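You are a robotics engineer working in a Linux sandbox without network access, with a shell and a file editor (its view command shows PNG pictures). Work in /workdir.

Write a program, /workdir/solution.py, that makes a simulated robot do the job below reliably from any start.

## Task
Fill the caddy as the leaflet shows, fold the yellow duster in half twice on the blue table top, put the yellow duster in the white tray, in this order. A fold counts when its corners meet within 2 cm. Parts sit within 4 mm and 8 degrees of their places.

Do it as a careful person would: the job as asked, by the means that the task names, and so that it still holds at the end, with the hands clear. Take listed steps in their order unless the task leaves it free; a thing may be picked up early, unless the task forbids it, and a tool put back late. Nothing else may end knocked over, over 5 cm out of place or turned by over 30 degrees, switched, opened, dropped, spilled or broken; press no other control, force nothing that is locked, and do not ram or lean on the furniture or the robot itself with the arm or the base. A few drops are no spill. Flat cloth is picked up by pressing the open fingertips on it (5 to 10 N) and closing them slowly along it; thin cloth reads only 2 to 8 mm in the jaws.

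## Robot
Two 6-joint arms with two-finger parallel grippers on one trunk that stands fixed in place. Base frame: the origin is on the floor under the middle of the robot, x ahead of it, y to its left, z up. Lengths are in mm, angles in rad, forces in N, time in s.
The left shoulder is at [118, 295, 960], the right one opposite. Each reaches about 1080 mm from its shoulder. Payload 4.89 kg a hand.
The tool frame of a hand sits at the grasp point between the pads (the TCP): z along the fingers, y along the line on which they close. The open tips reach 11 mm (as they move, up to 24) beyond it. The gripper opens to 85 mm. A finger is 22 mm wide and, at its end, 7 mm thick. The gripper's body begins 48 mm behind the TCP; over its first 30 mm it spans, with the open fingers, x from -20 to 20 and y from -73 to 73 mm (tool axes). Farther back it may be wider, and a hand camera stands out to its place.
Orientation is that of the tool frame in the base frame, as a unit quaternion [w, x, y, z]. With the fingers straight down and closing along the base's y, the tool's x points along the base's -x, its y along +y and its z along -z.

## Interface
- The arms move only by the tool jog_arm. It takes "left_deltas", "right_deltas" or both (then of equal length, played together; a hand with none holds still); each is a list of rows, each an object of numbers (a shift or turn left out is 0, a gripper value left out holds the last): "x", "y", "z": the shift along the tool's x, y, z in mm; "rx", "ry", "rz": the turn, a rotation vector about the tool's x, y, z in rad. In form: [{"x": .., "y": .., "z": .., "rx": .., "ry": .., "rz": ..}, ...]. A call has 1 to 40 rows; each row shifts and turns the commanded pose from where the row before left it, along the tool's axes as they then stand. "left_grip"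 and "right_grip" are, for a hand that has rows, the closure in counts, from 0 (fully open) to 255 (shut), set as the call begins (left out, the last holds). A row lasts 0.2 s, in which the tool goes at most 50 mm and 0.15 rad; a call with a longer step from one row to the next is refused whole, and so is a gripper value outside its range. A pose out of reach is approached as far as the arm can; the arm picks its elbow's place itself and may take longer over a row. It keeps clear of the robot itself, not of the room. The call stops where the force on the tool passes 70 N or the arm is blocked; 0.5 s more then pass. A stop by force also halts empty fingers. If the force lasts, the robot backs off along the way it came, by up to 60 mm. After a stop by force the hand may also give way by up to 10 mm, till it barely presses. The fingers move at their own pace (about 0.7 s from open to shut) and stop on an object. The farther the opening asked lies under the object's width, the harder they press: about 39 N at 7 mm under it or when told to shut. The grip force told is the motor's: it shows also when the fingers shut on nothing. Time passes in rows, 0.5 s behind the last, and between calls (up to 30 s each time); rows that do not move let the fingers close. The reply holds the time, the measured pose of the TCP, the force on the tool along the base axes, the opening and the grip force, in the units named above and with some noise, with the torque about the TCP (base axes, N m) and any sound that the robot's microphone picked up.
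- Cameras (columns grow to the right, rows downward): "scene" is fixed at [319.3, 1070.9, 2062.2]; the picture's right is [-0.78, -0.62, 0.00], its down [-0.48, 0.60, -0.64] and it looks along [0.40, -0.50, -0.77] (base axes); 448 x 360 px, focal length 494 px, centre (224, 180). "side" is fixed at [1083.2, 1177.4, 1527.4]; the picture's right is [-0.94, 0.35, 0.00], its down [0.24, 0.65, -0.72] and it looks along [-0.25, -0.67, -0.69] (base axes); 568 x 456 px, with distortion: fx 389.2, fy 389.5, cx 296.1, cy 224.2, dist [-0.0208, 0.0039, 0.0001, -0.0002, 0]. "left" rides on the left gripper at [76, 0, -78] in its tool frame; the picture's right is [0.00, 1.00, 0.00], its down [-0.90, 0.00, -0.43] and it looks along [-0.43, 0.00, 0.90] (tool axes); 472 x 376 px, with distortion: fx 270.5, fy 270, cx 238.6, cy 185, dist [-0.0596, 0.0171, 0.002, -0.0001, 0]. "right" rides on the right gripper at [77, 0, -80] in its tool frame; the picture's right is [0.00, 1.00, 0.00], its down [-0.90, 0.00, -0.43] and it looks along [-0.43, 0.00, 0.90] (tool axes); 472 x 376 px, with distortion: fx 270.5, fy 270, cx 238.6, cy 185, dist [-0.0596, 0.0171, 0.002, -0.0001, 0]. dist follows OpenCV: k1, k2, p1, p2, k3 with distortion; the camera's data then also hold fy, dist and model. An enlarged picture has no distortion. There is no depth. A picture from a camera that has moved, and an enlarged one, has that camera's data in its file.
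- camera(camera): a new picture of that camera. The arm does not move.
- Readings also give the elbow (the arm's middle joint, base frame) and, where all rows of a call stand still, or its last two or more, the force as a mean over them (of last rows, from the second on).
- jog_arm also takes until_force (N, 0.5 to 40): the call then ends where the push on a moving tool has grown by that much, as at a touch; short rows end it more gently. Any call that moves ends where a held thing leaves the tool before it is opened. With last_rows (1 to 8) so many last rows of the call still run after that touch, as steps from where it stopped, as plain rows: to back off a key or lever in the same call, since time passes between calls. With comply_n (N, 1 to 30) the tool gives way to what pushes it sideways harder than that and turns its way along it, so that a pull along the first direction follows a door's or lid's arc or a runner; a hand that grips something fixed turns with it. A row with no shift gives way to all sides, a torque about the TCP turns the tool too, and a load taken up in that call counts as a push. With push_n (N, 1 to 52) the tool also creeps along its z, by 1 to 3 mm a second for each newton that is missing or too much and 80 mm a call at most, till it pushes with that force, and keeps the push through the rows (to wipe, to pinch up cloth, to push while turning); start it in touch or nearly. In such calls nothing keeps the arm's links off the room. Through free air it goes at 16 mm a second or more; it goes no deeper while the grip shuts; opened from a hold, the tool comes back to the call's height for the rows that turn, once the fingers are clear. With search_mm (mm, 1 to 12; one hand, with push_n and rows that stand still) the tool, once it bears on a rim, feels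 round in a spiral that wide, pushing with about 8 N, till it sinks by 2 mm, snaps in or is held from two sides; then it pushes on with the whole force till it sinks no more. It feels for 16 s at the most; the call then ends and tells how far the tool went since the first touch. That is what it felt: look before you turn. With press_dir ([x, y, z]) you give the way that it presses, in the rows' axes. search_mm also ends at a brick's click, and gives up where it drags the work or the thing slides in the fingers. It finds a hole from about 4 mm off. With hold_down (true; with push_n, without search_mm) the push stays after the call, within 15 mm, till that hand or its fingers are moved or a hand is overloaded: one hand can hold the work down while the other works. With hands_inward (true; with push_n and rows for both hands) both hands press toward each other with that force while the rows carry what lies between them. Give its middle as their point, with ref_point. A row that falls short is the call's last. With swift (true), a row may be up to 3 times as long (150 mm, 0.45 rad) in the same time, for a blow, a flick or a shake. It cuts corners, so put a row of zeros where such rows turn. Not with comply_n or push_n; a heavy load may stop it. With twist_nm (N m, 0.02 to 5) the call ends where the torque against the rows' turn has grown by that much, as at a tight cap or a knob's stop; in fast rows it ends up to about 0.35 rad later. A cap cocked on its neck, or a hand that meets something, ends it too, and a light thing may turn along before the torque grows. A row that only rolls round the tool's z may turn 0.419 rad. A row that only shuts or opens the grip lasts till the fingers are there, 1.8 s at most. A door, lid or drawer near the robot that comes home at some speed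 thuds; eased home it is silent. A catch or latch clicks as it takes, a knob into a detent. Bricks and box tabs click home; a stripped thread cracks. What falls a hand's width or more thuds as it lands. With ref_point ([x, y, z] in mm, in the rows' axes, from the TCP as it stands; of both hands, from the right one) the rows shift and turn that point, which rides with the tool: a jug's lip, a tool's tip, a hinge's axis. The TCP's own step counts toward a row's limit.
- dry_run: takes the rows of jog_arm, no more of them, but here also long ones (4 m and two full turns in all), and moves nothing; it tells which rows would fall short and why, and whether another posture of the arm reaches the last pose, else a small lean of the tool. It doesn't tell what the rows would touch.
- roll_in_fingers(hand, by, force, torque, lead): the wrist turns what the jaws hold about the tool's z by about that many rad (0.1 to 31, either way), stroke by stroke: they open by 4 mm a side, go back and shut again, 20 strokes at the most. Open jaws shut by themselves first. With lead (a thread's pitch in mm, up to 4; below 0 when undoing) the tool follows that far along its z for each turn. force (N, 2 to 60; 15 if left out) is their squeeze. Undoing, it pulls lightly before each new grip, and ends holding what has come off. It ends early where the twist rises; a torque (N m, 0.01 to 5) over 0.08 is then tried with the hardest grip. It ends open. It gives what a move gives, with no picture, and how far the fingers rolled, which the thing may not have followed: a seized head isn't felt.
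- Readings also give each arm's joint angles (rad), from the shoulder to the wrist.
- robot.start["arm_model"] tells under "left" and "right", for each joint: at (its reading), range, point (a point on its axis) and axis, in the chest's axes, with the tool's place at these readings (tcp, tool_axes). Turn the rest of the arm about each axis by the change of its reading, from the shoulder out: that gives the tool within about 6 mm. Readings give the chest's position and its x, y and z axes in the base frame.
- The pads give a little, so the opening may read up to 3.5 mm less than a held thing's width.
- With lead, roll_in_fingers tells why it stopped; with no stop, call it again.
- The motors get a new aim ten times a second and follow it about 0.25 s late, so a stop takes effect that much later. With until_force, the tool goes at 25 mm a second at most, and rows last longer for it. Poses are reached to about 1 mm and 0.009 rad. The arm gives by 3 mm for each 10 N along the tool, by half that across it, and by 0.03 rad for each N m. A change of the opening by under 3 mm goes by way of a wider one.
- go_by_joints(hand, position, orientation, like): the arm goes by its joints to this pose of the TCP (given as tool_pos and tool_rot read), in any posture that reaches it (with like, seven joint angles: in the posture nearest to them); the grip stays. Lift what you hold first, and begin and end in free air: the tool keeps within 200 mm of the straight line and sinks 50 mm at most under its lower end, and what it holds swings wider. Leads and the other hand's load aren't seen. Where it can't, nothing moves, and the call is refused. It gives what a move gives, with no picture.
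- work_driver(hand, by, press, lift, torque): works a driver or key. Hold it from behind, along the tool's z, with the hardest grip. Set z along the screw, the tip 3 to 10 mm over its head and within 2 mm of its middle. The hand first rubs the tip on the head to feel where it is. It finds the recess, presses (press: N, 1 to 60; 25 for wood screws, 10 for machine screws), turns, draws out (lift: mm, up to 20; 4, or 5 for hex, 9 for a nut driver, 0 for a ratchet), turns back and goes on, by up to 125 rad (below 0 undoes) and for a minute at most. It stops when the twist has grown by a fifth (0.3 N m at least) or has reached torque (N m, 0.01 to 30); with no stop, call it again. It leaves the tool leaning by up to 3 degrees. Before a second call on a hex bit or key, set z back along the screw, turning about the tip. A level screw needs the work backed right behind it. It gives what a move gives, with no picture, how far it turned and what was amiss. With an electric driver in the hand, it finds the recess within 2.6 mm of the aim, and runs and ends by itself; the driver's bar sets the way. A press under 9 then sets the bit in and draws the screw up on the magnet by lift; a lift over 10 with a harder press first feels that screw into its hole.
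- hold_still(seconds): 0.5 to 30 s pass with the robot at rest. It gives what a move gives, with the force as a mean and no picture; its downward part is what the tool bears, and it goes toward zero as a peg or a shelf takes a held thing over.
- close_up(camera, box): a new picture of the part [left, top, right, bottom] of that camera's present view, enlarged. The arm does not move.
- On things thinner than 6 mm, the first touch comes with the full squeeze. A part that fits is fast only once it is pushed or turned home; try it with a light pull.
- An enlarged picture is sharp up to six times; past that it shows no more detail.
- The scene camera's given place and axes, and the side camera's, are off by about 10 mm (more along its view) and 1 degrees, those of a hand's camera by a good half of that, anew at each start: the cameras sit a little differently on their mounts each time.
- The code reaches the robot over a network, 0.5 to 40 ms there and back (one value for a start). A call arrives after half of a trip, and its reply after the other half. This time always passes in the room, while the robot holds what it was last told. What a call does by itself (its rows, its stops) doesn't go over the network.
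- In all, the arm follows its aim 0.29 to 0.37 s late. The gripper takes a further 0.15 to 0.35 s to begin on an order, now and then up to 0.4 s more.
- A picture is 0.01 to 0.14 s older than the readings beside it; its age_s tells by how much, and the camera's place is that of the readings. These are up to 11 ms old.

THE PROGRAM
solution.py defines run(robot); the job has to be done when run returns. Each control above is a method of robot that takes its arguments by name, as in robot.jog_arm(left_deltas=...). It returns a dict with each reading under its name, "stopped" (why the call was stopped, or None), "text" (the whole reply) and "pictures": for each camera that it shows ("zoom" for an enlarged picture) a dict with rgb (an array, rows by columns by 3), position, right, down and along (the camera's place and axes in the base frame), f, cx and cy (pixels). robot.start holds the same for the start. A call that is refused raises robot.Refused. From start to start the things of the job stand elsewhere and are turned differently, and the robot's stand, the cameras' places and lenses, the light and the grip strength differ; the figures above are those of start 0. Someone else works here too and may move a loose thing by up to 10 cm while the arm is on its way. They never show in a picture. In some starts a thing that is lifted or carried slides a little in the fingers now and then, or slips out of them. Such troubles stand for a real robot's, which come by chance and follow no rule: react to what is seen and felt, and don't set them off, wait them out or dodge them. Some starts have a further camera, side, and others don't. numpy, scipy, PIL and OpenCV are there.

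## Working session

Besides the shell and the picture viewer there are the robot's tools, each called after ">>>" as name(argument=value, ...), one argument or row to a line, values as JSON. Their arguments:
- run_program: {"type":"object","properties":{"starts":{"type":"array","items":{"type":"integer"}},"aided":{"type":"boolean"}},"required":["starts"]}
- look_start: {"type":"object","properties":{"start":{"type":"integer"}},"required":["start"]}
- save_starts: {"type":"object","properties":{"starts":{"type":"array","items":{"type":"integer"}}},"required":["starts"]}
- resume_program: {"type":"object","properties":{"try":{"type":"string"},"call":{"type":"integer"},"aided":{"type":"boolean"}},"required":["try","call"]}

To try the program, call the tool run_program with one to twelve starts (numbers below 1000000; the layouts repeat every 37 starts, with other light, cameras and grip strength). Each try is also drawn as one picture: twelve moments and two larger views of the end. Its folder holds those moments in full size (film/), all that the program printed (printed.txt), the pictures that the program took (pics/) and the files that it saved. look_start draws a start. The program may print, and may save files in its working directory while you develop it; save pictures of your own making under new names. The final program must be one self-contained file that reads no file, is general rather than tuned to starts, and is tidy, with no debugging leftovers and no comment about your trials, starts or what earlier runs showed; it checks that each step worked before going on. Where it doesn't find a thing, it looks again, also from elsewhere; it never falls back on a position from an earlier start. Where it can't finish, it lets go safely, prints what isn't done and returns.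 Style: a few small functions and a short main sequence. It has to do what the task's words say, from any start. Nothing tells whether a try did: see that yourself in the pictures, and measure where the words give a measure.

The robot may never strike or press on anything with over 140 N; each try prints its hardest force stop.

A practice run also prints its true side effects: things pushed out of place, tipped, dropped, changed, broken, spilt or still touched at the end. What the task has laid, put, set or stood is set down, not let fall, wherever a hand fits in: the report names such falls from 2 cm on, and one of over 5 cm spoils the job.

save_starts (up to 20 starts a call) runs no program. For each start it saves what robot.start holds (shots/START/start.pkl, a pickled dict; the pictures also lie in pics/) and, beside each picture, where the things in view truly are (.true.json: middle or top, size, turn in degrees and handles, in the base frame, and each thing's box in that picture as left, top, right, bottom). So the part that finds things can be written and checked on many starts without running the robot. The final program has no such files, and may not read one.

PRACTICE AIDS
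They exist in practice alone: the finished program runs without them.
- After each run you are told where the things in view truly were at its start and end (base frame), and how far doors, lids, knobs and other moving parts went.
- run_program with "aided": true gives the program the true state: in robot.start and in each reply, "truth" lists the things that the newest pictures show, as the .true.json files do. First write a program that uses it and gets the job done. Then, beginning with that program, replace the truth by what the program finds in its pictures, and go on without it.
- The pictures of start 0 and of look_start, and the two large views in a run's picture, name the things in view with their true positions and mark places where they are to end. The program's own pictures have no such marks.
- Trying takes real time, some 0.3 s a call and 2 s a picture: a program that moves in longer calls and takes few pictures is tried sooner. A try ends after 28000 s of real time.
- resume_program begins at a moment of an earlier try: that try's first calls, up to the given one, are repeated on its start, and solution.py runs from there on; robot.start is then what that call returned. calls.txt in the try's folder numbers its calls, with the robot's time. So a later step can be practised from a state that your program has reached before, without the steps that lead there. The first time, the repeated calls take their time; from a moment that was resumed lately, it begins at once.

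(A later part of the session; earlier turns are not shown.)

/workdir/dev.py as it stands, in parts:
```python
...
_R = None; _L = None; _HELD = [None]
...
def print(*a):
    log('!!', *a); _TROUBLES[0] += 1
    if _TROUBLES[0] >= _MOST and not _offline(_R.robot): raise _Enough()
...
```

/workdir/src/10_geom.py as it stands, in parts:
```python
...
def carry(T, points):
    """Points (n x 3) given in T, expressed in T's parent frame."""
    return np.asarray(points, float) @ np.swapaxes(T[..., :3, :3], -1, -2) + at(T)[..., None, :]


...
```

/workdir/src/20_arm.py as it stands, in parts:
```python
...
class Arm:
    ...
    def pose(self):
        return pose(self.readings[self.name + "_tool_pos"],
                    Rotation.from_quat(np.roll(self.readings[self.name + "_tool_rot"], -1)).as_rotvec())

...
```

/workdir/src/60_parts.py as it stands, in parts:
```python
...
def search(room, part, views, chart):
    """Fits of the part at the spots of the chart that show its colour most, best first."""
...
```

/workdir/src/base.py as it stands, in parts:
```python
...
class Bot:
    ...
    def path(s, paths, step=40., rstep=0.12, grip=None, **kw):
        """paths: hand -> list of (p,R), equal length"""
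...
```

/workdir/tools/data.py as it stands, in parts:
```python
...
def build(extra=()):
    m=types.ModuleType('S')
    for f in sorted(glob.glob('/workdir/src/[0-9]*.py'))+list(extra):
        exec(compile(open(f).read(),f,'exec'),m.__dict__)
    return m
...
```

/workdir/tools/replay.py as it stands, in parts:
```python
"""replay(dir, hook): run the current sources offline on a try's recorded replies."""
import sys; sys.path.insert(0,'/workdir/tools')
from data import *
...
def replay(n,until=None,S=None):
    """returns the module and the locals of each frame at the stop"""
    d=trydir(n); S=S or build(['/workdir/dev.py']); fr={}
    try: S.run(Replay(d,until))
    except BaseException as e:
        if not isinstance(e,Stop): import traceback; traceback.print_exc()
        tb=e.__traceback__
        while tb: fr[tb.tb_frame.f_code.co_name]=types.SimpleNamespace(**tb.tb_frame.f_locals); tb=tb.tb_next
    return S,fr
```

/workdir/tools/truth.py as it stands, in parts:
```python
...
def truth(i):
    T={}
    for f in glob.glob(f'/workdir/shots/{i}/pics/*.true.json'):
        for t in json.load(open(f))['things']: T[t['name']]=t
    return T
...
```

>>> run_program(
  starts=[71,75,77,78,79,80,81,83],
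  aided=true,
)

```text
start 71: the program ran to its end; ended at 355 s after 250 calls; force stops 0; side effects: none; picture: runs/017_start71/film.png
truly, at the start (base frame, mm): cleaner bottle middle [730.0, 492.0, 788.0], turned -90.0 degrees; oil bottle middle [802.0, 193.0, 779.0], turned -23.0 degrees; graphite tube middle [730.0, 425.0, 794.0], turned -90.0 degrees; wheel gauge middle [738.0, 249.0, 757.0], turned -38.0 degrees; grease pot middle [746.0, 364.0, 766.0], turned 69.0 degrees; abrasive block middle [645.0, 411.0, 765.0], turned -15.0 degrees; wheel brush middle [676.0, 233.0, 758.0], turned 60.0 degrees; yellow duster middle [723.0, 95.0, 758.0], its own corners [[765.0, 120.0, 741.0], [810.0, 53.0, 763.0], [641.0, 91.0, 741.0], [654.0, 184.0, 741.0]], 23% lying open; blue table top top [880.0, 150.0, 740.0], turned -90.0 degrees; white tray inside top [803.0, -287.0, 744.0], turned -82.0 degrees; small parts board middle [765.0, 420.0, 744.0], turned -90.0 degrees; track care caddy middle [848.0, 420.0, 760.0], turned -90.0 degrees
truly, at the end (base frame, mm): cleaner bottle middle [873.0, 485.0, 796.0], turned -90.0 degrees; oil bottle middle [874.0, 429.0, 796.0], turned -5.0 degrees; graphite tube middle [817.0, 324.0, 780.0], turned -37.0 degrees; wheel gauge middle [873.0, 344.0, 774.0], turned -90.0 degrees; grease pot middle [746.0, 364.0, 766.0], turned 69.0 degrees; abrasive block middle [645.0, 411.0, 765.0], turned -15.0 degrees; wheel brush middle [676.0, 233.0, 758.0], turned 60.0 degrees; yellow duster middle [723.0, 95.0, 758.0], its own corners [[765.0, 120.0, 741.0], [810.0, 53.0, 763.0], [641.0, 91.0, 741.0], [654.0, 184.0, 741.0]], 23% lying open; blue table top top [880.0, 150.0, 740.0], turned -90.0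 degrees; white tray inside top [803.0, -287.0, 744.0], turned -82.0 degrees; green t-shirt middle [1049.0, 120.0, 775.0], its own corners (two of the hem, then the upper outer ends) [[968.0, 125.0, 742.0], [1044.0, 143.0, 741.0], [1065.0, 22.0, 741.0], [988.0, 193.0, 743.0]], the middle of its top edge [1141.0, 67.0, 742.0], 18% lying open; caddy leaflet middle [1062.0, 514.0, 873.0], turned -92.0 degrees; track care caddy middle [848.0, 420.0, 760.0], turned -90.0 degrees; small parts board middle [765.0, 420.0, 744.0], turned -90.0 degrees

start 75: the program ran to its end; ended at 535 s after 356 calls; force stops 0; side effects: none; picture: runs/017_start75/film.png
truly, at the start (base frame, mm): cleaner bottle middle [719.0, -377.0, 779.0], turned -168.0 degrees; oil bottle middle [728.0, -165.0, 788.0], turned -165.0 degrees; graphite tube middle [817.0, -215.0, 794.0], turned -135.0 degrees; wheel gauge middle [733.0, -87.0, 757.0], turned 148.0 degrees; grease pot middle [629.0, -376.0, 757.0], turned 149.0 degrees; abrasive block middle [767.0, -199.0, 765.0], turned 14.0 degrees; wheel brush middle [684.0, -144.0, 758.0], turned -137.0 degrees; yellow duster middle [577.0, -444.0, 758.0], its own corners [[626.0, -456.0, 741.0], [610.0, -534.0, 763.0], [519.0, -391.0, 741.0], [575.0, -326.0, 741.0]], 24% lying open; blue table top top [729.0, -516.0, 740.0], turned -135.0 degrees; white tray inside top [339.0, -697.0, 744.0], turned -130.0 degrees; white tray middle [339.0, -697.0, 751.0], turned -130.0 degrees
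truly, at the end (base frame, mm): cleaner bottle middle [957.0, -278.0, 796.0], turned -167.0 degrees; oil bottle middle [916.0, -318.0, 796.0], turned -154.0 degrees; graphite tube middle [886.0, -349.0, 802.0], turned -141.0 degrees; wheel gauge middle [866.0, -387.0, 788.0], turned 45.0 degrees; grease pot middle [919.0, -240.0, 774.0], turned 161.0 degrees; abrasive block middle [875.0, -284.0, 773.0], turned 44.0 degrees; wheel brush middle [827.0, -332.0, 775.0], turned -135.0 degrees; yellow duster middle [577.0, -444.0, 757.0], its own corners [[626.0, -456.0, 741.0], [610.0, -534.0, 763.0], [518.0, -391.0, 741.0], [573.0, -325.0, 741.0]], 24% lying open; blue table top top [729.0, -516.0, 740.0], turned -135.0 degrees; white tray inside top [339.0, -697.0, 744.0], turned -130.0 degrees; track care caddy middle [892.0, -306.0, 760.0], turned -135.0 degrees; small parts board middle [838.0, -244.0, 744.0], turned -135.0 degrees; caddy leaflet middle [1100.0, -375.0, 873.0], turned -134.0 degrees; green t-shirt middle [827.0, -656.0, 775.0], its own corners (two of the hem, then the upper outer ends) [[773.0, -596.0, 742.0], [840.0, -637.0, 741.0], [769.0, -738.0, 741.0], [836.0, -562.0, 743.0]], the middle of its top edge [855.0, -759.0, 742.0], 18% lying open; model shunter middle [597.0, 690.0, 794.0], turned -45.0 degrees; open wagon middle [728.0, 559.0, 785.0], turned -45.0 degrees

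start 77: the program ran to its end; ended at 562 s after 384 calls; force stops 0; side effects: care block is still touched; picture: runs/017_start77/film.png
truly, at the start (base frame, mm): cleaner bottle middle [803.0, 249.0, 779.0], turned 68.0 degrees; oil bottle middle [635.0, 267.0, 752.0], turned 179.0 degrees; graphite tube middle [730.0, 425.0, 794.0], turned -90.0 degrees; wheel gauge middle [623.0, 369.0, 766.0], turned -119.0 degrees; grease pot middle [740.0, 367.0, 766.0], turned 95.0 degrees; abrasive block middle [640.0, 428.0, 765.0], turned -90.0 degrees; wheel brush middle [687.0, 425.0, 767.0], turned -90.0 degrees; yellow duster middle [723.0, 95.0, 758.0], its own corners [[765.0, 120.0, 741.0], [810.0, 53.0, 763.0], [641.0, 91.0, 741.0], [654.0, 184.0, 741.0]], 23% lying open; blue table top top [880.0, 150.0, 740.0], turned -90.0 degrees; white tray inside top [815.0, -184.0, 744.0], turned -116.0 degrees; white tray middle [815.0, -184.0, 751.0], turned -116.0 degrees
truly, at the end (base frame, mm): cleaner bottle middle [873.0, 486.0, 796.0], turned 100.0 degrees; oil bottle middle [872.0, 428.0, 796.0], turned -166.0 degrees; graphite tube middle [872.0, 387.0, 802.0], turned -59.0 degrees; wheel gauge middle [871.0, 344.0, 774.0], turned -90.0 degrees; grease pot middle [820.0, 486.0, 774.0], turned 98.0 degrees; abrasive block middle [821.0, 424.0, 807.0], turned -90.0 degrees; wheel brush middle [818.0, 357.0, 775.0], turned -91.0 degrees; yellow duster middle [723.0, 95.0, 758.0], its own corners [[765.0, 120.0, 741.0], [810.0, 53.0, 763.0], [641.0, 91.0, 741.0], [654.0, 184.0, 741.0]], 23% lying open; blue table top top [880.0, 150.0, 740.0], turned -90.0 degrees; white tray inside top [815.0, -184.0, 744.0], turned -116.0 degrees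; track care caddy middle [846.0, 420.0, 760.0], turned -91.0 degrees; small parts board middle [765.0, 420.0, 744.0], turned -90.0 degrees; caddy leaflet middle [1046.0, 499.0, 873.0], turned -86.0 degrees; green t-shirt middle [1049.0, 120.0, 775.0], its own corners (two of the hem, then the upper outer ends) [[968.0, 125.0, 742.0], [1044.0, 143.0, 741.0], [1065.0, 22.0, 741.0], [988.0, 193.0, 743.0]], the middle of its top edge [1141.0, 67.0, 742.0], 18% lying open

start 78: the program ran to its end; ended at 471 s after 316 calls; force stops 1, the hardest at 70 N; side effects: none; picture: runs/017_start78/film.png
truly, at the start (base frame, mm): cleaner bottle middle [829.0, -203.0, 788.0], turned -135.0 degrees; oil bottle middle [666.0, -340.0, 779.0], turned -28.0 degrees; graphite tube middle [781.0, -251.0, 794.0], turned -135.0 degrees; wheel gauge middle [689.0, -267.0, 766.0], turned 101.0 degrees; grease pot middle [731.0, -324.0, 766.0], turned 30.0 degrees; abrasive block middle [690.0, -208.0, 765.0], turned -123.0 degrees; wheel brush middle [586.0, -367.0, 758.0], turned 179.0 degrees; yellow duster middle [544.0, -480.0, 758.0], its own corners [[591.0, -491.0, 741.0], [575.0, -570.0, 763.0], [487.0, -424.0, 741.0], [556.0, -366.0, 741.0]], 23% lying open; blue table top top [693.0, -551.0, 740.0], turned -135.0 degrees; white tray inside top [307.0, -776.0, 744.0], turned -153.0 degrees; white tray middle [307.0, -776.0, 751.0], turned -153.0 degrees
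truly, at the end (base frame, mm): cleaner bottle middle [927.0, -312.0, 796.0], turned -151.0 degrees; oil bottle middle [885.0, -351.0, 796.0], turned -21.0 degrees; graphite tube middle [856.0, -382.0, 802.0], turned -145.0 degrees; wheel gauge middle [827.0, -411.0, 774.0], turned 45.0 degrees; grease pot middle [889.0, -273.0, 774.0], turned 36.0 degrees; abrasive block middle [690.0, -208.0, 765.0], turned -123.0 degrees; wheel brush middle [672.0, -366.0, 758.0], turned -163.0 degrees; yellow duster middle [544.0, -480.0, 758.0], its own corners [[591.0, -491.0, 741.0], [575.0, -570.0, 763.0], [487.0, -424.0, 741.0], [556.0, -366.0, 741.0]], 23% lying open; blue table top top [693.0, -551.0, 740.0], turned -135.0 degrees; white tray inside top [307.0, -776.0, 744.0], turned -153.0 degrees; track care caddy middle [862.0, -339.0, 760.0], turned -135.0 degrees; small parts board middle [803.0, -279.0, 744.0], turned -135.0 degrees; caddy leaflet middle [1059.0, -411.0, 873.0], turned -136.0 degrees; green t-shirt middle [791.0, -692.0, 775.0], its own corners (two of the hem, then the upper outer ends) [[738.0, -632.0, 742.0], [804.0, -672.0, 741.0], [734.0, -773.0, 741.0], [800.0, -597.0, 743.0]], the middle of its top edge [820.0, -794.0, 742.0], 18% lying open

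start 79: the program ran to its end; ended at 563 s after 377 calls; force stops 0; side effects: care block is still touched; picture: runs/017_start79/film.png
truly, at the start (base frame, mm): cleaner bottle middle [899.0, -133.0, 788.0], turned -135.0 degrees; oil bottle middle [770.0, -319.0, 779.0], turned -168.0 degrees; graphite tube middle [852.0, -180.0, 794.0], turned -135.0 degrees; wheel gauge middle [763.0, -426.0, 757.0], turned -2.0 degrees; grease pot middle [620.0, -262.0, 757.0], turned 90.0 degrees; abrasive block middle [725.0, -234.0, 762.0], turned 65.0 degrees; wheel brush middle [801.0, -190.0, 767.0], turned -162.0 degrees; yellow duster middle [614.0, -409.0, 758.0], its own corners [[661.0, -421.0, 741.0], [646.0, -499.0, 763.0], [553.0, -353.0, 741.0], [628.0, -297.0, 741.0]], 23% lying open; blue table top top [764.0, -481.0, 740.0], turned -135.0 degrees; white tray inside top [372.0, -671.0, 744.0], turned -110.0 degrees; white tray middle [372.0, -671.0, 751.0], turned -110.0 degrees
truly, at the end (base frame, mm): cleaner bottle middle [996.0, -238.0, 796.0], turned -156.0 degrees; oil bottle middle [955.0, -280.0, 796.0], turned -153.0 degrees; graphite tube middle [927.0, -309.0, 802.0], turned -138.0 degrees; wheel gauge middle [894.0, -336.0, 779.0], turned 45.0 degrees; grease pot middle [959.0, -200.0, 774.0], turned 84.0 degrees; abrasive block middle [917.0, -246.0, 804.0], turned 45.0 degrees; wheel brush middle [867.0, -292.0, 775.0], turned -135.0 degrees; yellow duster middle [614.0, -409.0, 758.0], its own corners [[661.0, -421.0, 741.0], [646.0, -499.0, 763.0], [553.0, -353.0, 741.0], [628.0, -297.0, 741.0]], 23% lying open; blue table top top [764.0, -481.0, 740.0], turned -135.0 degrees; white tray inside top [372.0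, -671.0, 744.0], turned -110.0 degrees; track care caddy middle [932.0, -267.0, 760.0], turned -135.0 degrees; small parts board middle [873.0, -208.0, 744.0], turned -135.0 degrees; caddy leaflet middle [1127.0, -371.0, 873.0], turned -132.0 degrees; green t-shirt middle [862.0, -621.0, 775.0], its own corners (two of the hem, then the upper outer ends) [[808.0, -561.0, 742.0], [875.0, -602.0, 741.0], [804.0, -702.0, 741.0], [871.0, -527.0, 743.0]], the middle of its top edge [890.0, -723.0, 742.0], 18% lying open

start 80: the program ran to its end; ended at 566 s after 390 calls; force stops 0; side effects: care block is still touched; picture: runs/017_start80/film.png
truly, at the start (base frame, mm): cleaner bottle middle [900.0, -203.0, 788.0], turned -135.0 degrees; oil bottle middle [791.0, -444.0, 779.0], turned 134.0 degrees; graphite tube middle [852.0, -251.0, 794.0], turned -135.0 degrees; wheel gauge middle [679.0, -229.0, 751.0], turned -119.0 degrees; grease pot middle [821.0, -313.0, 766.0], turned 53.0 degrees; abrasive block middle [791.0, -185.0, 765.0], turned -135.0 degrees; wheel brush middle [755.0, -232.0, 767.0], turned 135.0 degrees; yellow duster middle [614.0, -480.0, 758.0], its own corners [[661.0, -491.0, 741.0], [646.0, -570.0, 763.0], [553.0, -424.0, 741.0], [628.0, -368.0, 741.0]], 23% lying open; blue table top top [764.0, -551.0, 740.0], turned -135.0 degrees; white tray inside top [416.0, -746.0, 744.0], turned -168.0 degrees; white tray middle [416.0, -746.0, 751.0], turned -168.0 degrees
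truly, at the end (base frame, mm): cleaner bottle middle [998.0, -310.0, 796.0], turned -148.0 degrees; oil bottle middle [957.0, -350.0, 796.0], turned 153.0 degrees; graphite tube middle [927.0, -379.0, 802.0], turned -138.0 degrees; wheel gauge middle [895.0, -407.0, 779.0], turned 45.0 degrees; grease pot middle [958.0, -272.0, 774.0], turned 53.0 degrees; abrasive block middle [915.0, -313.0, 810.0], turned -135.0 degrees; wheel brush middle [868.0, -364.0, 775.0], turned 45.0 degrees; yellow duster middle [614.0, -480.0, 758.0], its own corners [[661.0, -491.0, 741.0], [646.0, -570.0, 763.0], [553.0, -424.0, 741.0], [628.0, -368.0, 741.0]], 23% lying open; blue table top top [764.0, -551.0, 740.0], turned -135.0 degrees; white tray inside top [416.0, -746.0, 744.0], turned -168.0 degrees; track care caddy middle [932.0, -338.0, 760.0], turned -135.0 degrees; small parts board middle [873.0, -279.0, 744.0], turned -135.0 degrees; caddy leaflet middle [1097.0, -441.0, 873.0], turned -138.0 degrees; green t-shirt middle [862.0, -692.0, 775.0], its own corners (two of the hem, then the upper outer ends) [[808.0, -632.0, 742.0], [875.0, -672.0, 741.0], [804.0, -773.0, 741.0], [871.0, -597.0, 743.0]], the middle of its top edge [890.0, -794.0, 742.0], 18% lying open

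start 81: the program ran to its end; ended at 579 s after 386 calls; force stops 0; side effects: care block is still touched; picture: runs/017_start81/film.png
truly, at the start (base frame, mm): cleaner bottle middle [730.0, 492.0, 788.0], turned -90.0 degrees; oil bottle middle [720.0, 360.0, 788.0], turned -25.0 degrees; graphite tube middle [730.0, 425.0, 794.0], turned -90.0 degrees; wheel gauge middle [587.0, 400.0, 751.0], turned 139.0 degrees; grease pot middle [815.0, 203.0, 757.0], turned 7.0 degrees; abrasive block middle [730.0, 200.0, 756.0], turned -85.0 degrees; wheel brush middle [661.0, 404.0, 767.0], turned -16.0 degrees; yellow duster middle [723.0, 95.0, 758.0], its own corners [[765.0, 120.0, 741.0], [810.0, 53.0, 763.0], [641.0, 91.0, 741.0], [654.0, 184.0, 741.0]], 23% lying open; blue table top top [880.0, 150.0, 740.0], turned -90.0 degrees; white tray inside top [770.0, -251.0, 744.0], turned -94.0 degrees; small parts board middle [765.0, 420.0, 744.0], turned -90.0 degrees; track care caddy middle [848.0, 420.0, 760.0], turned -90.0 degrees; white tray middle [770.0, -251.0, 751.0], turned -94.0 degrees
truly, at the end (base frame, mm): cleaner bottle middle [874.0, 486.0, 796.0], turned -70.0 degrees; oil bottle middle [875.0, 427.0, 796.0], turned -37.0 degrees; graphite tube middle [873.0, 385.0, 802.0], turned -55.0 degrees; wheel gauge middle [873.0, 344.0, 774.0], turned -90.0 degrees; grease pot middle [820.0, 485.0, 774.0], turned 19.0 degrees; abrasive block middle [822.0, 422.0, 806.0], turned 90.0 degrees; wheel brush middle [821.0, 356.0, 775.0], turned -90.0 degrees; yellow duster middle [723.0, 95.0, 758.0], its own corners [[765.0, 120.0, 741.0], [810.0, 53.0, 763.0], [641.0, 91.0, 741.0], [654.0, 184.0, 741.0]], 23% lying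 open; blue table top top [880.0, 150.0, 740.0], turned -90.0 degrees; white tray inside top [770.0, -251.0, 744.0], turned -94.0 degrees; track care caddy middle [848.0, 420.0, 760.0], turned -90.0 degrees; small parts board middle [765.0, 420.0, 744.0], turned -90.0 degrees; caddy leaflet middle [1032.0, 498.0, 873.0], turned -91.0 degrees; green t-shirt middle [1049.0, 120.0, 775.0], its own corners (two of the hem, then the upper outer ends) [[968.0, 125.0, 742.0], [1044.0, 143.0, 741.0], [1065.0, 22.0, 741.0], [988.0, 193.0, 743.0]], the middle of its top edge [1141.0, 67.0, 742.0], 18% lying open

start 83: the program ran to its end; ended at 599 s after 395 calls; force stops 0; side effects: care block is still touched; picture: runs/017_start83/film.png
truly, at the start (base frame, mm): cleaner bottle middle [829.0, -203.0, 788.0], turned -135.0 degrees; oil bottle middle [634.0, -322.0, 752.0], turned 128.0 degrees; graphite tube middle [781.0, -251.0, 794.0], turned -135.0 degrees; wheel gauge middle [782.0, -58.0, 757.0], turned -10.0 degrees; grease pot middle [541.0, -328.0, 757.0], turned -76.0 degrees; abrasive block middle [657.0, -374.0, 756.0], turned 62.0 degrees; wheel brush middle [717.0, -240.0, 767.0], turned 105.0 degrees; yellow duster middle [543.0, -480.0, 758.0], its own corners [[591.0, -491.0, 741.0], [575.0, -570.0, 763.0], [483.0, -424.0, 741.0], [557.0, -368.0, 741.0]], 23% lying open; blue table top top [693.0, -551.0, 740.0], turned -135.0 degrees; white tray inside top [364.0, -770.0, 744.0], turned -143.0 degrees; white tray middle [364.0, -770.0, 751.0], turned -143.0 degrees
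truly, at the end (base frame, mm): cleaner bottle middle [926.0, -308.0, 796.0], turned -142.0 degrees; oil bottle middle [884.0, -349.0, 796.0], turned -16.0 degrees; graphite tube middle [855.0, -379.0, 802.0], turned -137.0 degrees; wheel gauge middle [823.0, -407.0, 779.0], turned -135.0 degrees; grease pot middle [887.0, -271.0, 774.0], turned -61.0 degrees; abrasive block middle [843.0, -316.0, 809.0], turned 46.0 degrees; wheel brush middle [796.0, -362.0, 775.0], turned 45.0 degrees; yellow duster middle [543.0, -480.0, 758.0], its own corners [[591.0, -491.0, 741.0], [575.0, -570.0, 763.0], [483.0, -424.0, 741.0], [557.0, -368.0, 741.0]], 23% lying open; blue table top top [693.0, -551.0, 740.0], turned -135.0 degrees; white tray inside top [364.0, -770.0, 744.0], turned -143.0 degrees; track care caddy middle [861.0, -337.0, 760.0], turned -135.0 degrees; small parts board middle [803.0, -279.0, 744.0], turned -135.0 degrees; caddy leaflet middle [1039.0, -470.0, 873.0], turned -136.0 degrees; green t-shirt middle [791.0, -692.0, 775.0], its own corners (two of the hem, then the upper outer ends) [[738.0, -632.0, 742.0], [804.0, -672.0, 741.0], [734.0, -773.0, 741.0], [800.0, -597.0, 743.0]], the middle of its top edge [820.0, -794.0, 742.0], 18% lying open
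```

```bash
cd /workdir && for d in runs/017_*; do echo $d; cut -c1-170 $d/log.txt | grep -vE "inspect .* 2 ok|seated True ok" | sed 's/^ *[0-9]* //'; done
```

```text
runs/017_start71
#31 room [874.8 146.9 739.8] 0.03 caddy [ 0.1  1.  10.8] mount [ 5.3 -2.7 -5. ]
#52 survey oil :ok/0(0) clea:ok/0(0) gaug:ok/0(0) grap:ok/0(0) grea:ok/0(0) brus:ok/0(0) abra:ok/180(0)
#58 plan 0.92 tilts 0 0 open 41.40 41.40
#74 hold [-0.3  0.7 -0.8  0.   0.3  0. ]  true ok/0(1)
#76 caddy [ 0.1  0.7 10.8]
#81 lowered 0.62 [ 0.  -0.4  0.4]
#91 plan 1.12 tilts 0 0 open 50.00 50.00
#107 hold [-2.4  0.8  2.9  0.   1.1  0. ]  true [ 1.3  1.9 -1.3]/1(0)
#109 caddy [ 0.   0.6 10.8]
#114 lowered -1.12 [ 1.  -0.2  2.1]
#118 seated True [ 1.1  2.  -0.2]/0(0)
#124 plan 0.91 tilts 0 0 open 30.20 30.20
#140 hold [0. 0. 0. 0. 0. 0.] kept true ok/0(1)
#142 caddy [ 0.2  1.6 10.8]
#147 lowered 13.98 [ 0.  -0.7  1.1]
#150 hold [ 1.4  0.3 -0.2  0.  -1.1 -0. ]  true ok/1(0)
#152 caddy [-0.1  1.4 10.8]
#157 lowered 0.72 [-0.1  0.3  0. ]
#167 plan 1.17 tilts 0 0 open 35.40 35.40
#183 hold [0. 0. 0. 0. 0. 0.] kept true [12.1 11.3 20.3]/0(6)
#185 caddy [-0.1  1.3 10.8]
#186   stop: stopped in row 2 (left hand): the held thing left the tool; the commanded pose is now the measured one
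#186 !! a move stopped in row 2 (left hand): the held thing left the tool; the commanded pose is now the measured one
#209 survey grap:[267.1 -15.5   4.7]/13(90) grea:ok/0(0) brus:ok/0(0) abra:ok/0(0)
#218 !! the graphite tube is not where it seemed to be
#241 survey grap:[265.6 -28.5   5.4]/0(90) grea:ok/0(0) brus:ok/0(0) abra:ok/0(0)
#250 !! the graphite tube is not where it seemed to be
#250 end, cpu 59.48
runs/017_start75
#31 room [ 722.4 -515.1  740.4] -44.92 caddy [-0.4 -0.8 11.4] mount [ 0.4  0.2 -1.5]
#52 survey oil :ok/0(0) clea:ok/0(0) gaug:ok/2(0) grap:ok/0(0) grea:ok/0(0) brus:ok/0(0) abra:ok/180(0)
#58 plan 0.99 tilts 0 0 open 41.40 41.40
#74 hold [ 0.8 -0.3 -2.2 -0.  -1.4  0. ]  true [-0.7 -0.3  2.2]/2(1)
#76 caddy [ 0.2 -1.  11.4]
#81 lowered 2.14 [-0.3 -0.6  1.8]
#85 seated True [ 1.4 -1.7  0.5]/0(0)
#91 plan 1.58 tilts 14 15 open 50.00 50.00
#107 hold [-4.4 -0.5  4.7 -0.   4.3 -0. ]  true [ 5.4 -1.1 -1.5]/4(0)
#109 caddy [-0.2 -1.6 11.4]
#114 lowered 11.42 [ 0.8  0.9 -0.9]
#117 hold [ 0.4 -0.4 -1.   0.  -0.1 -0. ]  true [ 4.2 -0.7 -0.6]/0(4)
#119 caddy [-0.3 -1.7 11.4]
#124 lowered 5.26 [ 2.4  0.3 -0.8]
#125   moved oil bottle [-3. -3.  0.] 0
#129 seated False [3.  2.9 0.4]/0(0)
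#129 !! the cleaner bottle does not sit in its hole
#152 survey clea:[-7.1  4.9 13.3]/8(0) gaug:[-0.2 -0.9  2.5]/0(0) grap:[-0.7 -0.6  1.6]/0(0) grea:ok/0(0) brus:ok/1(0) abra:ok/179(0)
#158 plan 1.56 tilts 14 15 open 50.00 50.00
#174 hold [-3.6 -0.4  3.3  0.   3.3  0. ]  true [ 4.7 -0.6 -1.5]/3(0)
#176 caddy [-0.3 -1.  11.4]
#181 lowered -0.60 [0.5 1.  1.2]
#191 plan 1.01 tilts 0 0 open 30.20 30.20
#207 hold [10.1  0.3 10.3 -0.   1.8 -0. ]  true [ -8.4   8.5 -10.1]/2(0)
#209 caddy [-0.1 -0.5 11.4]
#214 lowered 2.79 [0.4 0.  0.5]
#218 seated True [ -8.9   8.8 -13.6]/0(0)
#224 plan 1.03 tilts 0 0 open 35.40 35.40
#240 hold [-0.  -0.6 -1.7  0.  -0.3 -0. ]  true [ 0.2 -0.8  2. ]/0(0)
#242 caddy [-0.  -0.6 11.4]
#247 lowered 1.50 [-0.3 -0.3  1.1]
#257 plan 1.12 tilts 0 0 open 56.00 56.00
#273 hold [-1.  -0.4  0.5 -0.  -0.8 -0. ]  true [ 1.9 -0.4 -0.3]/1(0)
#275 caddy [-0.1 -1.2 11.4]
#280 lowered -0.56 [ 0.7 -1.4  1.6]
#284 seated True [ 0.9 -1.6  0.3]/0(0)
#290 plan 1.93 tilts 0 0 open 56.00 56.00
#306 hold [-0.5 -0.1  0.7 -0.  -1.  -0. ]  true [ 1.1 -1.9  0.5]/1(0)
#308 caddy [-0.2 -1.1 11.4]
#310 lowered 13.22 [0.2 0.3 0.8]
#313 hold [ 0.2 -0.2 -0.1 -0.  -0.2 -0. ]  true [ 0.9 -1.6 -0.2]/0(1)
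#315 caddy [-0.1 -1.  11.4]
#318 lowered 12.39 [-0.2  0.7 -0.4]
#319   stop: stopped in row 1 (right hand): it sank and bears again, or is held from two sides; the commanded pose is now t
#323 seated True [1.9 1.1 0.4]/0(0)
#329 plan 3.39 tilts 0 0 open 36.00 31.00
#345 hold [-0.7 -0.6  1.1 -0.   1.4  0. ]  true ok/179(1)
#347 caddy [ 0.7 -0.7 11.4]
#352 lowered -0.16 [ 0.1 -0.9  0.6]
#356 end, cpu 64.46
runs/017_start77
#31 room [873.8 145.3 739.4] 0.03 caddy [-0.9 -0.4 10.4] mount [2.2 0.9 5. ]
#52 survey oil :ok/90(90) clea:[-1.3 -0.1  1.9]/0(0) gaug:ok/0(0) grap:ok/0(0) grea:ok/0(0) brus:[-1.1 -0.7  1.4]/1(0) abra:ok/178(0)
#58 plan 5.93 tilts 29 59 open 41.40 41.40
#74 hold [-3.2 -0.9  3.7  0.   2.4  0. ]  true ok/3(4)
#76 caddy [-1.7 -1.3 10.4]
#81 lowered 0.98 [ 0.8 -0.1  1.8]
#91 plan 1.08 tilts 0 0 open 50.00 50.00
#107 hold [-0.2  0.   0.4 -0.  -0.2 -0. ]  true ok/0(0)
#109 caddy [-0.7 -0.9 10.4]
#114 lowered 0.99 [ 0.5 -1.3  0.3]
#124 plan 1.45 tilts 0 0 open 37.80 37.80
#140 hold [-1.5  0.1  1.3 -0.   0.1  0. ]  true ok/0(1)
#142 caddy [-0.7  0.3 10.4]
#147 lowered 0.06 [ 0.6  0.2 -0.3]
#157 plan 1.19 tilts 0 0 open 35.40 35.40
#173 hold [0. 0. 0. 0. 0. 0.] kept true ok/0(0)
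#175 caddy [-0.7 -0.2 10.4]
#180 lowered 0.35 [0.4 0.6 1.2]
#190 plan 1.11 tilts 0 0 open 56.00 56.00
#206 hold [-0.2 -0.3 -0.   0.  -0.7 -0. ]  true ok/1(0)
#208 caddy [-0.7 -1.1 10.4]
#213 lowered 0.44 [-0.5  0.3 -0.2]
#223 plan 1.56 tilts 0 0 open 56.00 56.00
#238 hold [ 1.1 -0.2 -1.6  0.  -1.8  0. ]  true [-2.1 -0.4  2.1]/2(0)
#240 caddy [-0.5 -0.2 10.4]
#245 lowered 15.38 [-0.5 -0.6 -1.4]
#248 hold [-0.2 -0.  -0.  -0.  -0.1 -0. ]  true [-1.5 -0.3  1.7]/0(2)
#250 caddy [-1.  -0.1 10.4]
#255 lowered 15.28 [-0.4 -0.2  0.5]
#256   stop: stopped in row 1 (left hand): it sank and bears again, or is held from two sides; the commanded pose is now th
#260 seated True [ 2.2 -1.4 -0.6]/0(0)
#266 plan 3.79 tilts 0 0 open 66.00 61.00
#282 hold [ 0.4 -0.3  0.6  0.  -1.2 -0. ]  true [-0.9  0.3  1.6]/1(1)
#284 !! the caddy is not where it was
#310 survey abra:ok/0(0)
#316 plan 3.78 tilts 0 0 open 66.00 61.00
#332 hold [ 0.1 -0.1  0.9 -0.  -1.2 -0. ]  true ok/1(0)
#334 !! the caddy is not where it was
#360 survey abra:ok/180(0)
#366 plan 3.78 tilts 0 0 open 66.00 61.00
#382 hold [-0.6 -0.3  0.4  0.  -0.6  0. ]  true ok/0(0)
#384 !! the caddy is not where it was
#384 end, cpu 64.39
runs/017_start78
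#31 room [ 692.9 -545.5  740.1] -43.50 caddy [-0.1  0.2 11.1] mount [-5.5  7.   5.6]
#52 survey oil :ok/0(0) clea:[-1.  -0.5  1.7]/0(0) gaug:[ 176.4 -430.1   -8.1]/14(0) grap:ok/1(0) grea:ok/0(0) brus:[-0.8  0.4  1.8]/2(0) abra:ok/0(0)
#58 plan 0.91 tilts 0 0 open 41.40 41.40
#74 hold [ 0.2 -0.5 -1.5 -0.  -0.3  0. ]  true [-0.7 -1.2  1.8]/1(0)
#76 caddy [-0.3 -0.2 11.1]
#81 lowered 1.47 [ 0.5 -0.1  1.7]
#91 plan 1.03 tilts 0 0 open 50.00 50.00
#107 hold [ 0.1 -0.4 -0.4  0.   0.2  0. ]  true ok/1(0)
#109 caddy [-0.3 -0.4 11.1]
#114 lowered 0.79 [0.2 0.8 0.7]
#122   stop: stopped in row 14 (right hand): the force on the tool passed its limit at 70 N (the readings are from after th
#122 !! a move stopped in row 14 (right hand): the force on the tool passed its limit at 70 N (the readings are from after the stop); the commanded pose is now the 
#145 survey gaug:ok/179(0) grap:ok/0(0) grea:ok/0(0) brus:[-1.1  0.5  1.8]/3(0) abra:ok/179(0)
#151 plan 1.32 tilts 0 0 open 30.20 30.20
#167 hold [ 0.1 -0.1  0.7  0.  -1.2  0. ]  true ok/1(1)
#169 caddy [-0.9 -0.1 11.1]
#174 lowered 13.09 [ 0.3  0.1 -1.9]
#177 hold [ 0.5 -0.2 -0.4  0.  -0.2 -0. ]  true ok/1(1)
#179 caddy [-0.9  0.1 11.1]
#184 lowered 1.08 [-0.4 -0.4  0.2]
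#194 plan 1.05 tilts 0 0 open 35.40 35.40
#210 hold [0. 0. 0. 0. 0. 0.] kept true ok/0(0)
#212 caddy [-0.6 -0.7 11.1]
#217 lowered -0.29 [0.1 0.6 0.9]
#227 plan 1.10 tilts 0 0 open 56.00 56.00
#235   moved grease pot [31. 44.  0.] 0
#240 !! the fingers did not close on the grease pot
#263 survey grea:ok/0(0) brus:[-1.   0.4  2.8]/0(0) abra:ok/0(0)
#269 plan 1.12 tilts 0 0 open 56.00 56.00
#285 hold [-0.9 -0.3  0.5 -0.  -1.  -0. ]  true ok/1(0)
#287 caddy [-0.7 -1.6 11.1]
#292 lowered 3.05 [0.2 1.1 0. ]
#302 plan 1.91 tilts 0 0 open 32.00 32.00
#316   stop: stopped in row 11 (right hand): the held thing left the tool; the commanded pose is now the measured one
#316 !! a move stopped in row 11 (right hand): the held thing left the tool; the commanded pose is now the measured one
#316 end, cpu 57.93
runs/017_start79
#31 room [ 762.3 -473.3  739.3] -44.91 caddy [-0.5  0.3 10.3] mount [-2.9  3.7 -5.1]
#52 survey oil :ok/0(0) clea:ok/1(0) gaug:ok/0(0) grap:ok/1(0) grea:ok/2(0) brus:[-0.7  0.7  1.6]/0(0) abra:ok/166(15)
#58 plan 1.59 tilts 14 15 open 41.40 41.40
#72   stop: stopped in row 8 (right hand): the held thing left the tool; the commanded pose is now the measured one
#72 !! a move stopped in row 8 (right hand): the held thing left the tool; the commanded pose is now the measured one
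#95 survey oil :ok/0(0) clea:ok/1(0) gaug:ok/180(0) grap:ok/0(0) grea:ok/1(0) brus:[-0.7  0.9  1.7]/0(0) abra:ok/166(15)
#101 plan 1.61 tilts 15 15 open 41.40 41.40
#117 hold [ 0.6  0.1 -1.1 -0.  -2.5  0. ]  true [-2.5 -0.3  0.5]/3(0)
#119 caddy [-1.  -0.1 10.3]
#124 lowered 1.50 [ 0.1 -0.3  0.7]
#134 plan 1.60 tilts 15 15 open 50.00 50.00
#150 hold [-2.3  0.3  2.3  0.   3.1  0. ]  true [ 2.3  0.6 -1.9]/3(0)
#152 caddy [-1.  -0.3 10.3]
#157 lowered 0.05 [0.6 0.6 0. ]
#167 plan 1.19 tilts 0 0 open 30.20 30.20
#183 hold [ 1.8 -0.6 14.3  0.   4.1 -0. ]  true [ -3.5   2.3 -14. ]/4(0)
#185 caddy [-1.1  0.6 10.3]
#190 lowered -0.21 [0.1 0.3 0.6]
#194 seated True [ 1.6 -2.8 -5.7]/0(55)
#200 plan 1.03 tilts 0 0 open 35.40 35.40
#216 hold [ 2.2  0.1 -1.7  0.  -1.3 -0. ]  true [-2.1  0.3  1.4]/2(1)
#218 caddy [-0.9  0.5 10.3]
#223 lowered 2.40 [-0.5 -0.6 -0.4]
#233 plan 1.88 tilts 15 15 open 56.00 56.00
#249 hold [-0.2  0.1  1.5  0.  -1.2  0. ]  true ok/1(0)
#251 caddy [-1.  -0.2 10.3]
#256 lowered -0.59 [0.  0.  0.2]
#266 plan 1.39 tilts 0 0 open 32.00 32.00
#282 hold [ 0.3  0.1 -0.8 -0.  -1.4  0. ]  true ok/2(0)
#284 !! the caddy is not where it was
#310 survey brus:ok/0(0) abra:ok/166(15)
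#316 plan 1.89 tilts 0 0 open 56.00 56.00
#332 hold [-1.1 -0.   1.6  0.  -1.  -0. ]  true ok/1(0)
#334 caddy [-0.7  0.6 10.3]
#339 lowered 12.42 [1.1 0.8 0. ]
#342 hold [ 1.3 -0.  -1.4  0.  -0.5 -0. ]  true ok/1(1)
#344 caddy [-0.6  0.5 10.3]
#349 lowered 1.23 [0.2 0.4 0.8]
#359 plan 4.01 tilts 14 0 open 36.00 31.00
#375 hold [ 1.2 -0.  -1.6 -0.  -1.3  0. ]  true [-0.6 -0.2  2.3]/179(2)
#377 !! the caddy is not where it was
#377 end, cpu 67.05
runs/017_start80
#31 room [ 763.7 -544.4  740.3] -44.90 caddy [ 0.4  0.6 11.3] mount [ 5.7 -2.9  1.7]
#52 survey oil :ok/0(0) clea:[-0.5 -0.1  1.9]/1(0) gaug:ok/90(90) grap:ok/0(0) grea:ok/0(0) brus:[0.4 1.3 2.4]/2(0) abra:[-0.5  0.6  1.7]/179(0)
#58 plan 0.93 tilts 0 0 open 41.40 41.40
#74 hold [ 2.4 -0.3 -3.5 -0.  -2.  -0. ]  true [-2.4 -0.7  3.8]/2(0)
#76 caddy [ 0.1  0.3 11.3]
#81 lowered 3.38 [0.  1.  0.4]
#91 plan 1.59 tilts 15 15 open 50.00 50.00
#107 hold [ 0.5 -0.3 -0.4  0.  -0.9  0. ]  true ok/1(1)
#109 caddy [-0.4 -0.2 11.3]
#112 lowered 1.56 [-0.2 -0.1  0.2]
#122 plan 6.26 tilts 44 45 open 30.20 30.20
#138 hold [-0.  0.  0.  0.  0.  0.] kept true ok/179(1)
#140 !! the caddy is not where it was
#167 survey gaug:ok/180(0) grap:ok/0(0) grea:ok/0(0) brus:[0.5 1.5 2.4]/3(0) abra:ok/179(0)
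#173 plan 0.95 tilts 0 0 open 30.20 30.20
#186 hold [ 5.8  0.1 13.1  0.  -7.3 -0. ]  true [ -1.4   2.1 -12.8]/8(0)
#188 caddy [ 0.1  0.5 11.3]
#193 lowered 2.03 [ 0.7 -0.4  0.4]
#197 seated True [ 1.8 -2.9 -4.7]/0(58)
#203 plan 1.05 tilts 0 0 open 35.40 35.40
#219 hold [0. 0. 0. 0. 0. 0.] kept true ok/0(1)
#221 caddy [ 0.3  0.5 11.3]
#226 lowered -0.61 [-0.4  0.6  1.2]
#236 plan 1.87 tilts 14 15 open 56.00 56.00
#252 hold [-0.6 -0.1  0.1  0.  -1.5  0. ]  true ok/1(0)
#254 caddy [-0.1 -0.2 11.3]
#259 lowered 13.15 [ 0.7 -0.6  0.5]
#262 hold [ 0.1 -0.1 -0.   0.   0.1 -0. ]  true ok/0(2)
#264 caddy [-0.2 -0.3 11.3]
#269 lowered 0.17 [0.5 0.7 0.9]
#279 plan 1.83 tilts 0 0 open 56.00 56.00
#295 hold [ 1.1  0.1 -1.7  0.  -1.3  0. ]  true [-0.2  0.4  2. ]/1(0)
#297 caddy [ 0.4  0.5 11.3]
#302 lowered 15.16 [-1.1  0.  -0.8]
#305 hold [ 0.3 -0.1 -0.1 -0.  -0.5  0. ]  true [-0.3  0.5  2.7]/1(1)
#307 caddy [ 0.5  0.4 11.3]
#312 lowered 2.55 [0.4 0.5 0.4]
#322 plan 3.54 tilts 0 0 open 36.00 31.00
#338 hold [-0.3 -0.1  1.9 -0.   3.1 -0. ]  true ok/177(1)
#340 !! the caddy is not where it was
#366 survey abra:[0.2 0.1 1.9]/179(0)
#372 plan 3.57 tilts 0 0 open 36.00 31.00
#388 hold [ 1.3  0.2 -1.7 -0.  -2.2  0. ]  true [ 0.3 -0.   2.3]/178(1)
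#390 !! the caddy is not where it was
#390 end, cpu 67.18
runs/017_start81
#31 room [873.8 154.3 739.6] 0.03 caddy [-1.1 -0.1 10.6] mount [4.8 3.  3. ]
#52 survey oil :ok/0(0) clea:ok/0(0) gaug:ok/90(90) grap:ok/0(0) grea:ok/1(0) brus:[-1.6 -0.1  0.9]/0(0) abra:ok/180(0)
#58 plan 0.99 tilts 0 0 open 41.40 41.40
#74 hold [ 0.1 -0.2 -2.4  0.  -1.2 -0. ]  true [-1.5 -0.4  1.7]/1(0)
#76 caddy [-1.  -0.5 10.6]
#81 lowered 2.13 [0.1 0.4 0. ]
#85 seated True [-1.9  0.6 -0.3]/0(0)
#91 plan 1.14 tilts 0 0 open 50.00 50.00
#105   stop: stopped in row 8 (left hand): the held thing left the tool; the commanded pose is now the measured one
#105 !! a move stopped in row 8 (left hand): the held thing left the tool; the commanded pose is now the measured one
#128 survey clea:ok/0(0) gaug:[-1.8 -0.8 -0.9]/89(90) grap:ok/0(0) grea:ok/0(0) brus:ok/0(0) abra:ok/1(0)
#134 plan 1.09 tilts 0 0 open 50.00 50.00
#150 hold [ 0.6  0.3 -0.5 -0.  -0.3 -0. ]  true ok/1(0)
#152 caddy [-1.  -0.9 10.6]
#157 lowered 14.09 [-0.9  0.   2.1]
#160 hold [-0.2 -0.2 -0.1 -0.   0.1  0. ]  true ok/0(1)
#162 caddy [-0.9 -0.9 10.6]
#167 lowered 0.98 [ 0.  -0.1  0.8]
#177 plan 6.07 tilts 44 45 open 30.20 30.20
#193 hold [ 1.7 -0.1  1.5  0.  -2.2  0. ]  true ok/178(2)
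#195 caddy [-1.8 -0.3 10.6]
#200 lowered 12.87 [1.2 0.  0.2]
#203 hold [ 0.4 -0.   0.9 -0.  -1.3  0. ]  true ok/179(1)
#205 caddy [-1.8 -0.4 10.6]
#210 lowered 13.19 [0.9 0.9 0.7]
#211   stop: stopped in row 1 (left hand): it sank and bears again, or is held from two sides; the commanded pose is now th
#221 plan 1.18 tilts 0 0 open 35.40 35.40
#237 hold [-0.7 -0.2 -1.   0.  -0.6 -0. ]  true ok/1(0)
#239 caddy [-0.9 -0.8 10.6]
#244 lowered 1.20 [ 0.1 -0.3  0.1]
#254 plan 1.12 tilts 0 0 open 56.00 56.00
#268 hold [ 0.3 -0.2 -0.9  0.  -0.9  0. ]  true ok/1(0)
#270 caddy [-1.1 -1.1 10.6]
#275 lowered 0.27 [-0.6  0.2  0.9]
#285 plan 1.78 tilts 0 0 open 56.00 56.00
#301 hold [ 1.2 -0.2 -1.  -0.  -1.5 -0. ]  true [-2.5 -0.2  1.6]/1(0)
#303 caddy [-1.  -0.5 10.6]
#308 lowered 2.39 [ 1.5 -0.8  0.5]
#318 plan 3.86 tilts 0 0 open 36.00 31.00
#334 hold [ 0.8  0.9  0.1  0.  -0.4 -0. ]  true ok/179(1)
#336 !! the caddy is not where it was
#362 survey abra:ok/179(0)
#368 plan 3.86 tilts 0 0 open 36.00 31.00
#384 hold [ 1.3  0.1 -1.1 -0.  -0.4  0. ]  true [-1.1 -0.6  1.6]/180(3)
#386 !! the caddy is not where it was
#386 end, cpu 69.61
runs/017_start83
#31 room [ 691.7 -544.8  740.1] -44.93 caddy [-0.5  0.  11.1] mount [1.  3.3 7.6]
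#52 survey oil :ok/90(90) clea:[-1.  -0.7  1.3]/1(0) gaug:ok/1(0) grap:ok/1(0) grea:ok/0(0) brus:ok/0(0) abra:[-1.3 -0.9  1. ]/1(0)
#58 plan 7.58 tilts 33 60 open 41.40 41.40
#74 hold [ 0.3 -0.6  0.6 -0.  -1.7 -0. ]  true ok/2(1)
#76 caddy [-0.5 -0.9 11.1]
#81 lowered 13.72 [1.  0.5 0.7]
#84 hold [-0.2  0.1  0.4  0.  -0.9  0. ]  true ok/1(2)
#86 caddy [-0.3 -0.5 11.1]
#91 lowered 13.66 [-0.3  0.4  1.5]
#92   stop: stopped in row 1 (right hand): it sank and bears again, or is held from two sides; the commanded pose is now t
#102 plan 1.03 tilts 0 0 open 50.00 50.00
#118 hold [-1.4 -0.6  0.8  0.   0.4  0. ]  true ok/1(1)
#120 caddy [-1.3 -0.6 11.1]
#125 lowered 0.39 [0.  0.8 0.6]
#135 plan 1.08 tilts 0 0 open 30.20 30.20
#151 hold [ 0.3 -0.1 -1.3 -0.  -1.5 -0. ]  true ok/2(1)
#153 caddy [-1.2  0.  11.1]
#158 lowered 13.66 [ 0.6  1.3 -1.5]
#161 hold [ 2.7 -0.  12.4 -0.   2.5  0. ]  true [ -3.1   3.  -10.8]/2(1)
#163 caddy [-1.2 -0.1 11.1]
#168 lowered 2.92 [0.4 0.3 0.4]
#172 seated True [ 1.5 -2.5 -4.9]/0(55)
#178 plan 1.04 tilts 0 0 open 35.40 35.40
#194 hold [ 1.1  0.1 -1.9 -0.  -0.9 -0. ]  true [-1.5 -0.   1.4]/1(0)
#196 caddy [-1.2 -0.1 11.1]
#201 lowered 1.82 [ 0.4 -0.6  1.7]
#211 plan 1.13 tilts 0 0 open 56.00 56.00
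#227 hold [-0.1 -0.5  0.7 -0.  -0.6 -0. ]  true ok/0(1)
#229 caddy [-1.  -1.  11.1]
#234 lowered 0.08 [-0.4 -0.9  1.5]
#244 plan 1.70 tilts 0 0 open 56.00 56.00
#260 hold [-0.2 -0.2  0.6 -0.  -0.7 -0. ]  true ok/1(0)
#262 caddy [-0.1 -0.2 11.1]
#267 lowered 0.23 [-0.2 -1.5  0.5]
#277 plan 3.18 tilts 0 0 open 36.00 31.00
#293 hold [-0.   0.   1.7 -0.  -3.5 -0. ]  true [ 1.4  0.6 -1.1]/176(1)
#295 !! the caddy is not where it was
#321 survey abra:ok/179(0)
#327 plan 3.06 tilts 0 0 open 36.00 31.00
#343 hold [-0.8  0.1  0.6  0.  -1.5  0. ]  true ok/179(1)
#345 !! the caddy is not where it was
#371 survey abra:ok/1(0)
#377 plan 3.06 tilts 0 0 open 36.00 31.00
#393 hold [-0.6 -0.1  1.2 -0.  -2.1 -0. ]  true ok/178(2)
#395 !! the caddy is not where it was
#395 end, cpu 62.15
```

```bash
cd /workdir
cat > /tmp/holds.py <<'E'
import sys; sys.path.insert(0,'/workdir/tools')
from replay import *
import pickle
out=[]
for d in sorted(glob.glob('/workdir/runs/017_*'))[int(sys.argv[1])::2]:
    S=build(['/workdir/dev.py']); g=S.seen_hold; tc=S.track_caddy
    def h(arm,part,hold,g=g,S=S):
        views=[]; sn=S.snap
        def snap(*a,**k): v=sn(*a,**k); views.append(v); return v
        S.snap=snap; r=g(arm,part,hold); S.snap=sn
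        t=S._R.truth[part.name]; T=arm.pose@np.linalg.inv(hold); c=S.carry(T,[[0,0,part.shape.height/2]])[0]
        print(d[-2:],len(S._R.calls)-1,part.name[:12],'true-planned',np.round(t['centre']-c,1),t['tilt'],flush=True)
        v=views[0]; out.append(dict(start=d[-2:],name=part.name,hold=hold,tool=arm.pose,truth=t,call=len(S._R.calls)-1,mount=arm.mount_error,rgb=v.rgb.astype(np.uint8),f=v.f,centre=v.centre,told=v.told,clear=v.clear>0,opening=arm.opening))
        return r
    S.seen_hold=h
    replay(d,S=S)
pickle.dump(out,open(f'/tmp/holds{sys.argv[1]}.pkl','wb'))
E
(python3 /tmp/holds.py 0 > /tmp/h0.txt 2>&1 &  python3 /tmp/holds.py 1 > /tmp/h1.txt 2>&1; wait); cat /tmp/h0.txt /tmp/h1.txt | awk '{print}' | python3 -c "
import sys,re
n=0
for l in sys.stdin:
    m=re.search(r'\[(.*)\] (\d+)',l)
    if not m: print(l.rstrip()[:150]); continue
    v=[float(x) for x in m.group(1).split()]; n+=1
    if max(map(abs,v))>1.5 or int(m.group(2))>1: print(l.rstrip())
print(n)"
```

```text
71 150 wheel gauge true-planned [-2.  -0.2 -0.3] 0
71 183 graphite tub true-planned [-12.1 -11.3 -20.3] 6
77 74 oil bottle true-planned [ 1.3 -3.9  0. ] 4
77 238 wheel brush true-planned [ 1.6  0.2 -0.6] 0
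77 248 wheel brush true-planned [ 1.8  0.3 -1.7] 2
77 282 abrasive blo true-planned [ 1.2 -0.6 -2.3] 1
79 117 oil bottle true-planned [1.7 0.4 0.4] 0
79 375 abrasive blo true-planned [ 0.4 -0.1 -0.6] 2
81 193 wheel gauge true-planned [ 1.1  0.  -1.6] 2
81 301 wheel brush true-planned [ 1.8  0.  -0.6] 0
81 384 abrasive blo true-planned [ 1.  -0.5 -0.5] 3
75 107 cleaner bott true-planned [-0.3  0.7 -2. ] 0
75 117 cleaner bott true-planned [-4.9  0.3  1.4] 4
75 313 wheel brush true-planned [-1.   1.6  0.2] 1
78 167 wheel gauge true-planned [ 0.4 -0.2 -1.6] 1
80 262 grease pot true-planned [-0.6 -0.2  0. ] 2
80 305 wheel brush true-planned [ 0.2 -0.5 -2.6] 1
83 84 oil bottle true-planned [-0.8  0.6  0.3] 2
83 393 abrasive blo true-planned [ 0.8  0.2 -0.5] 2
72
```

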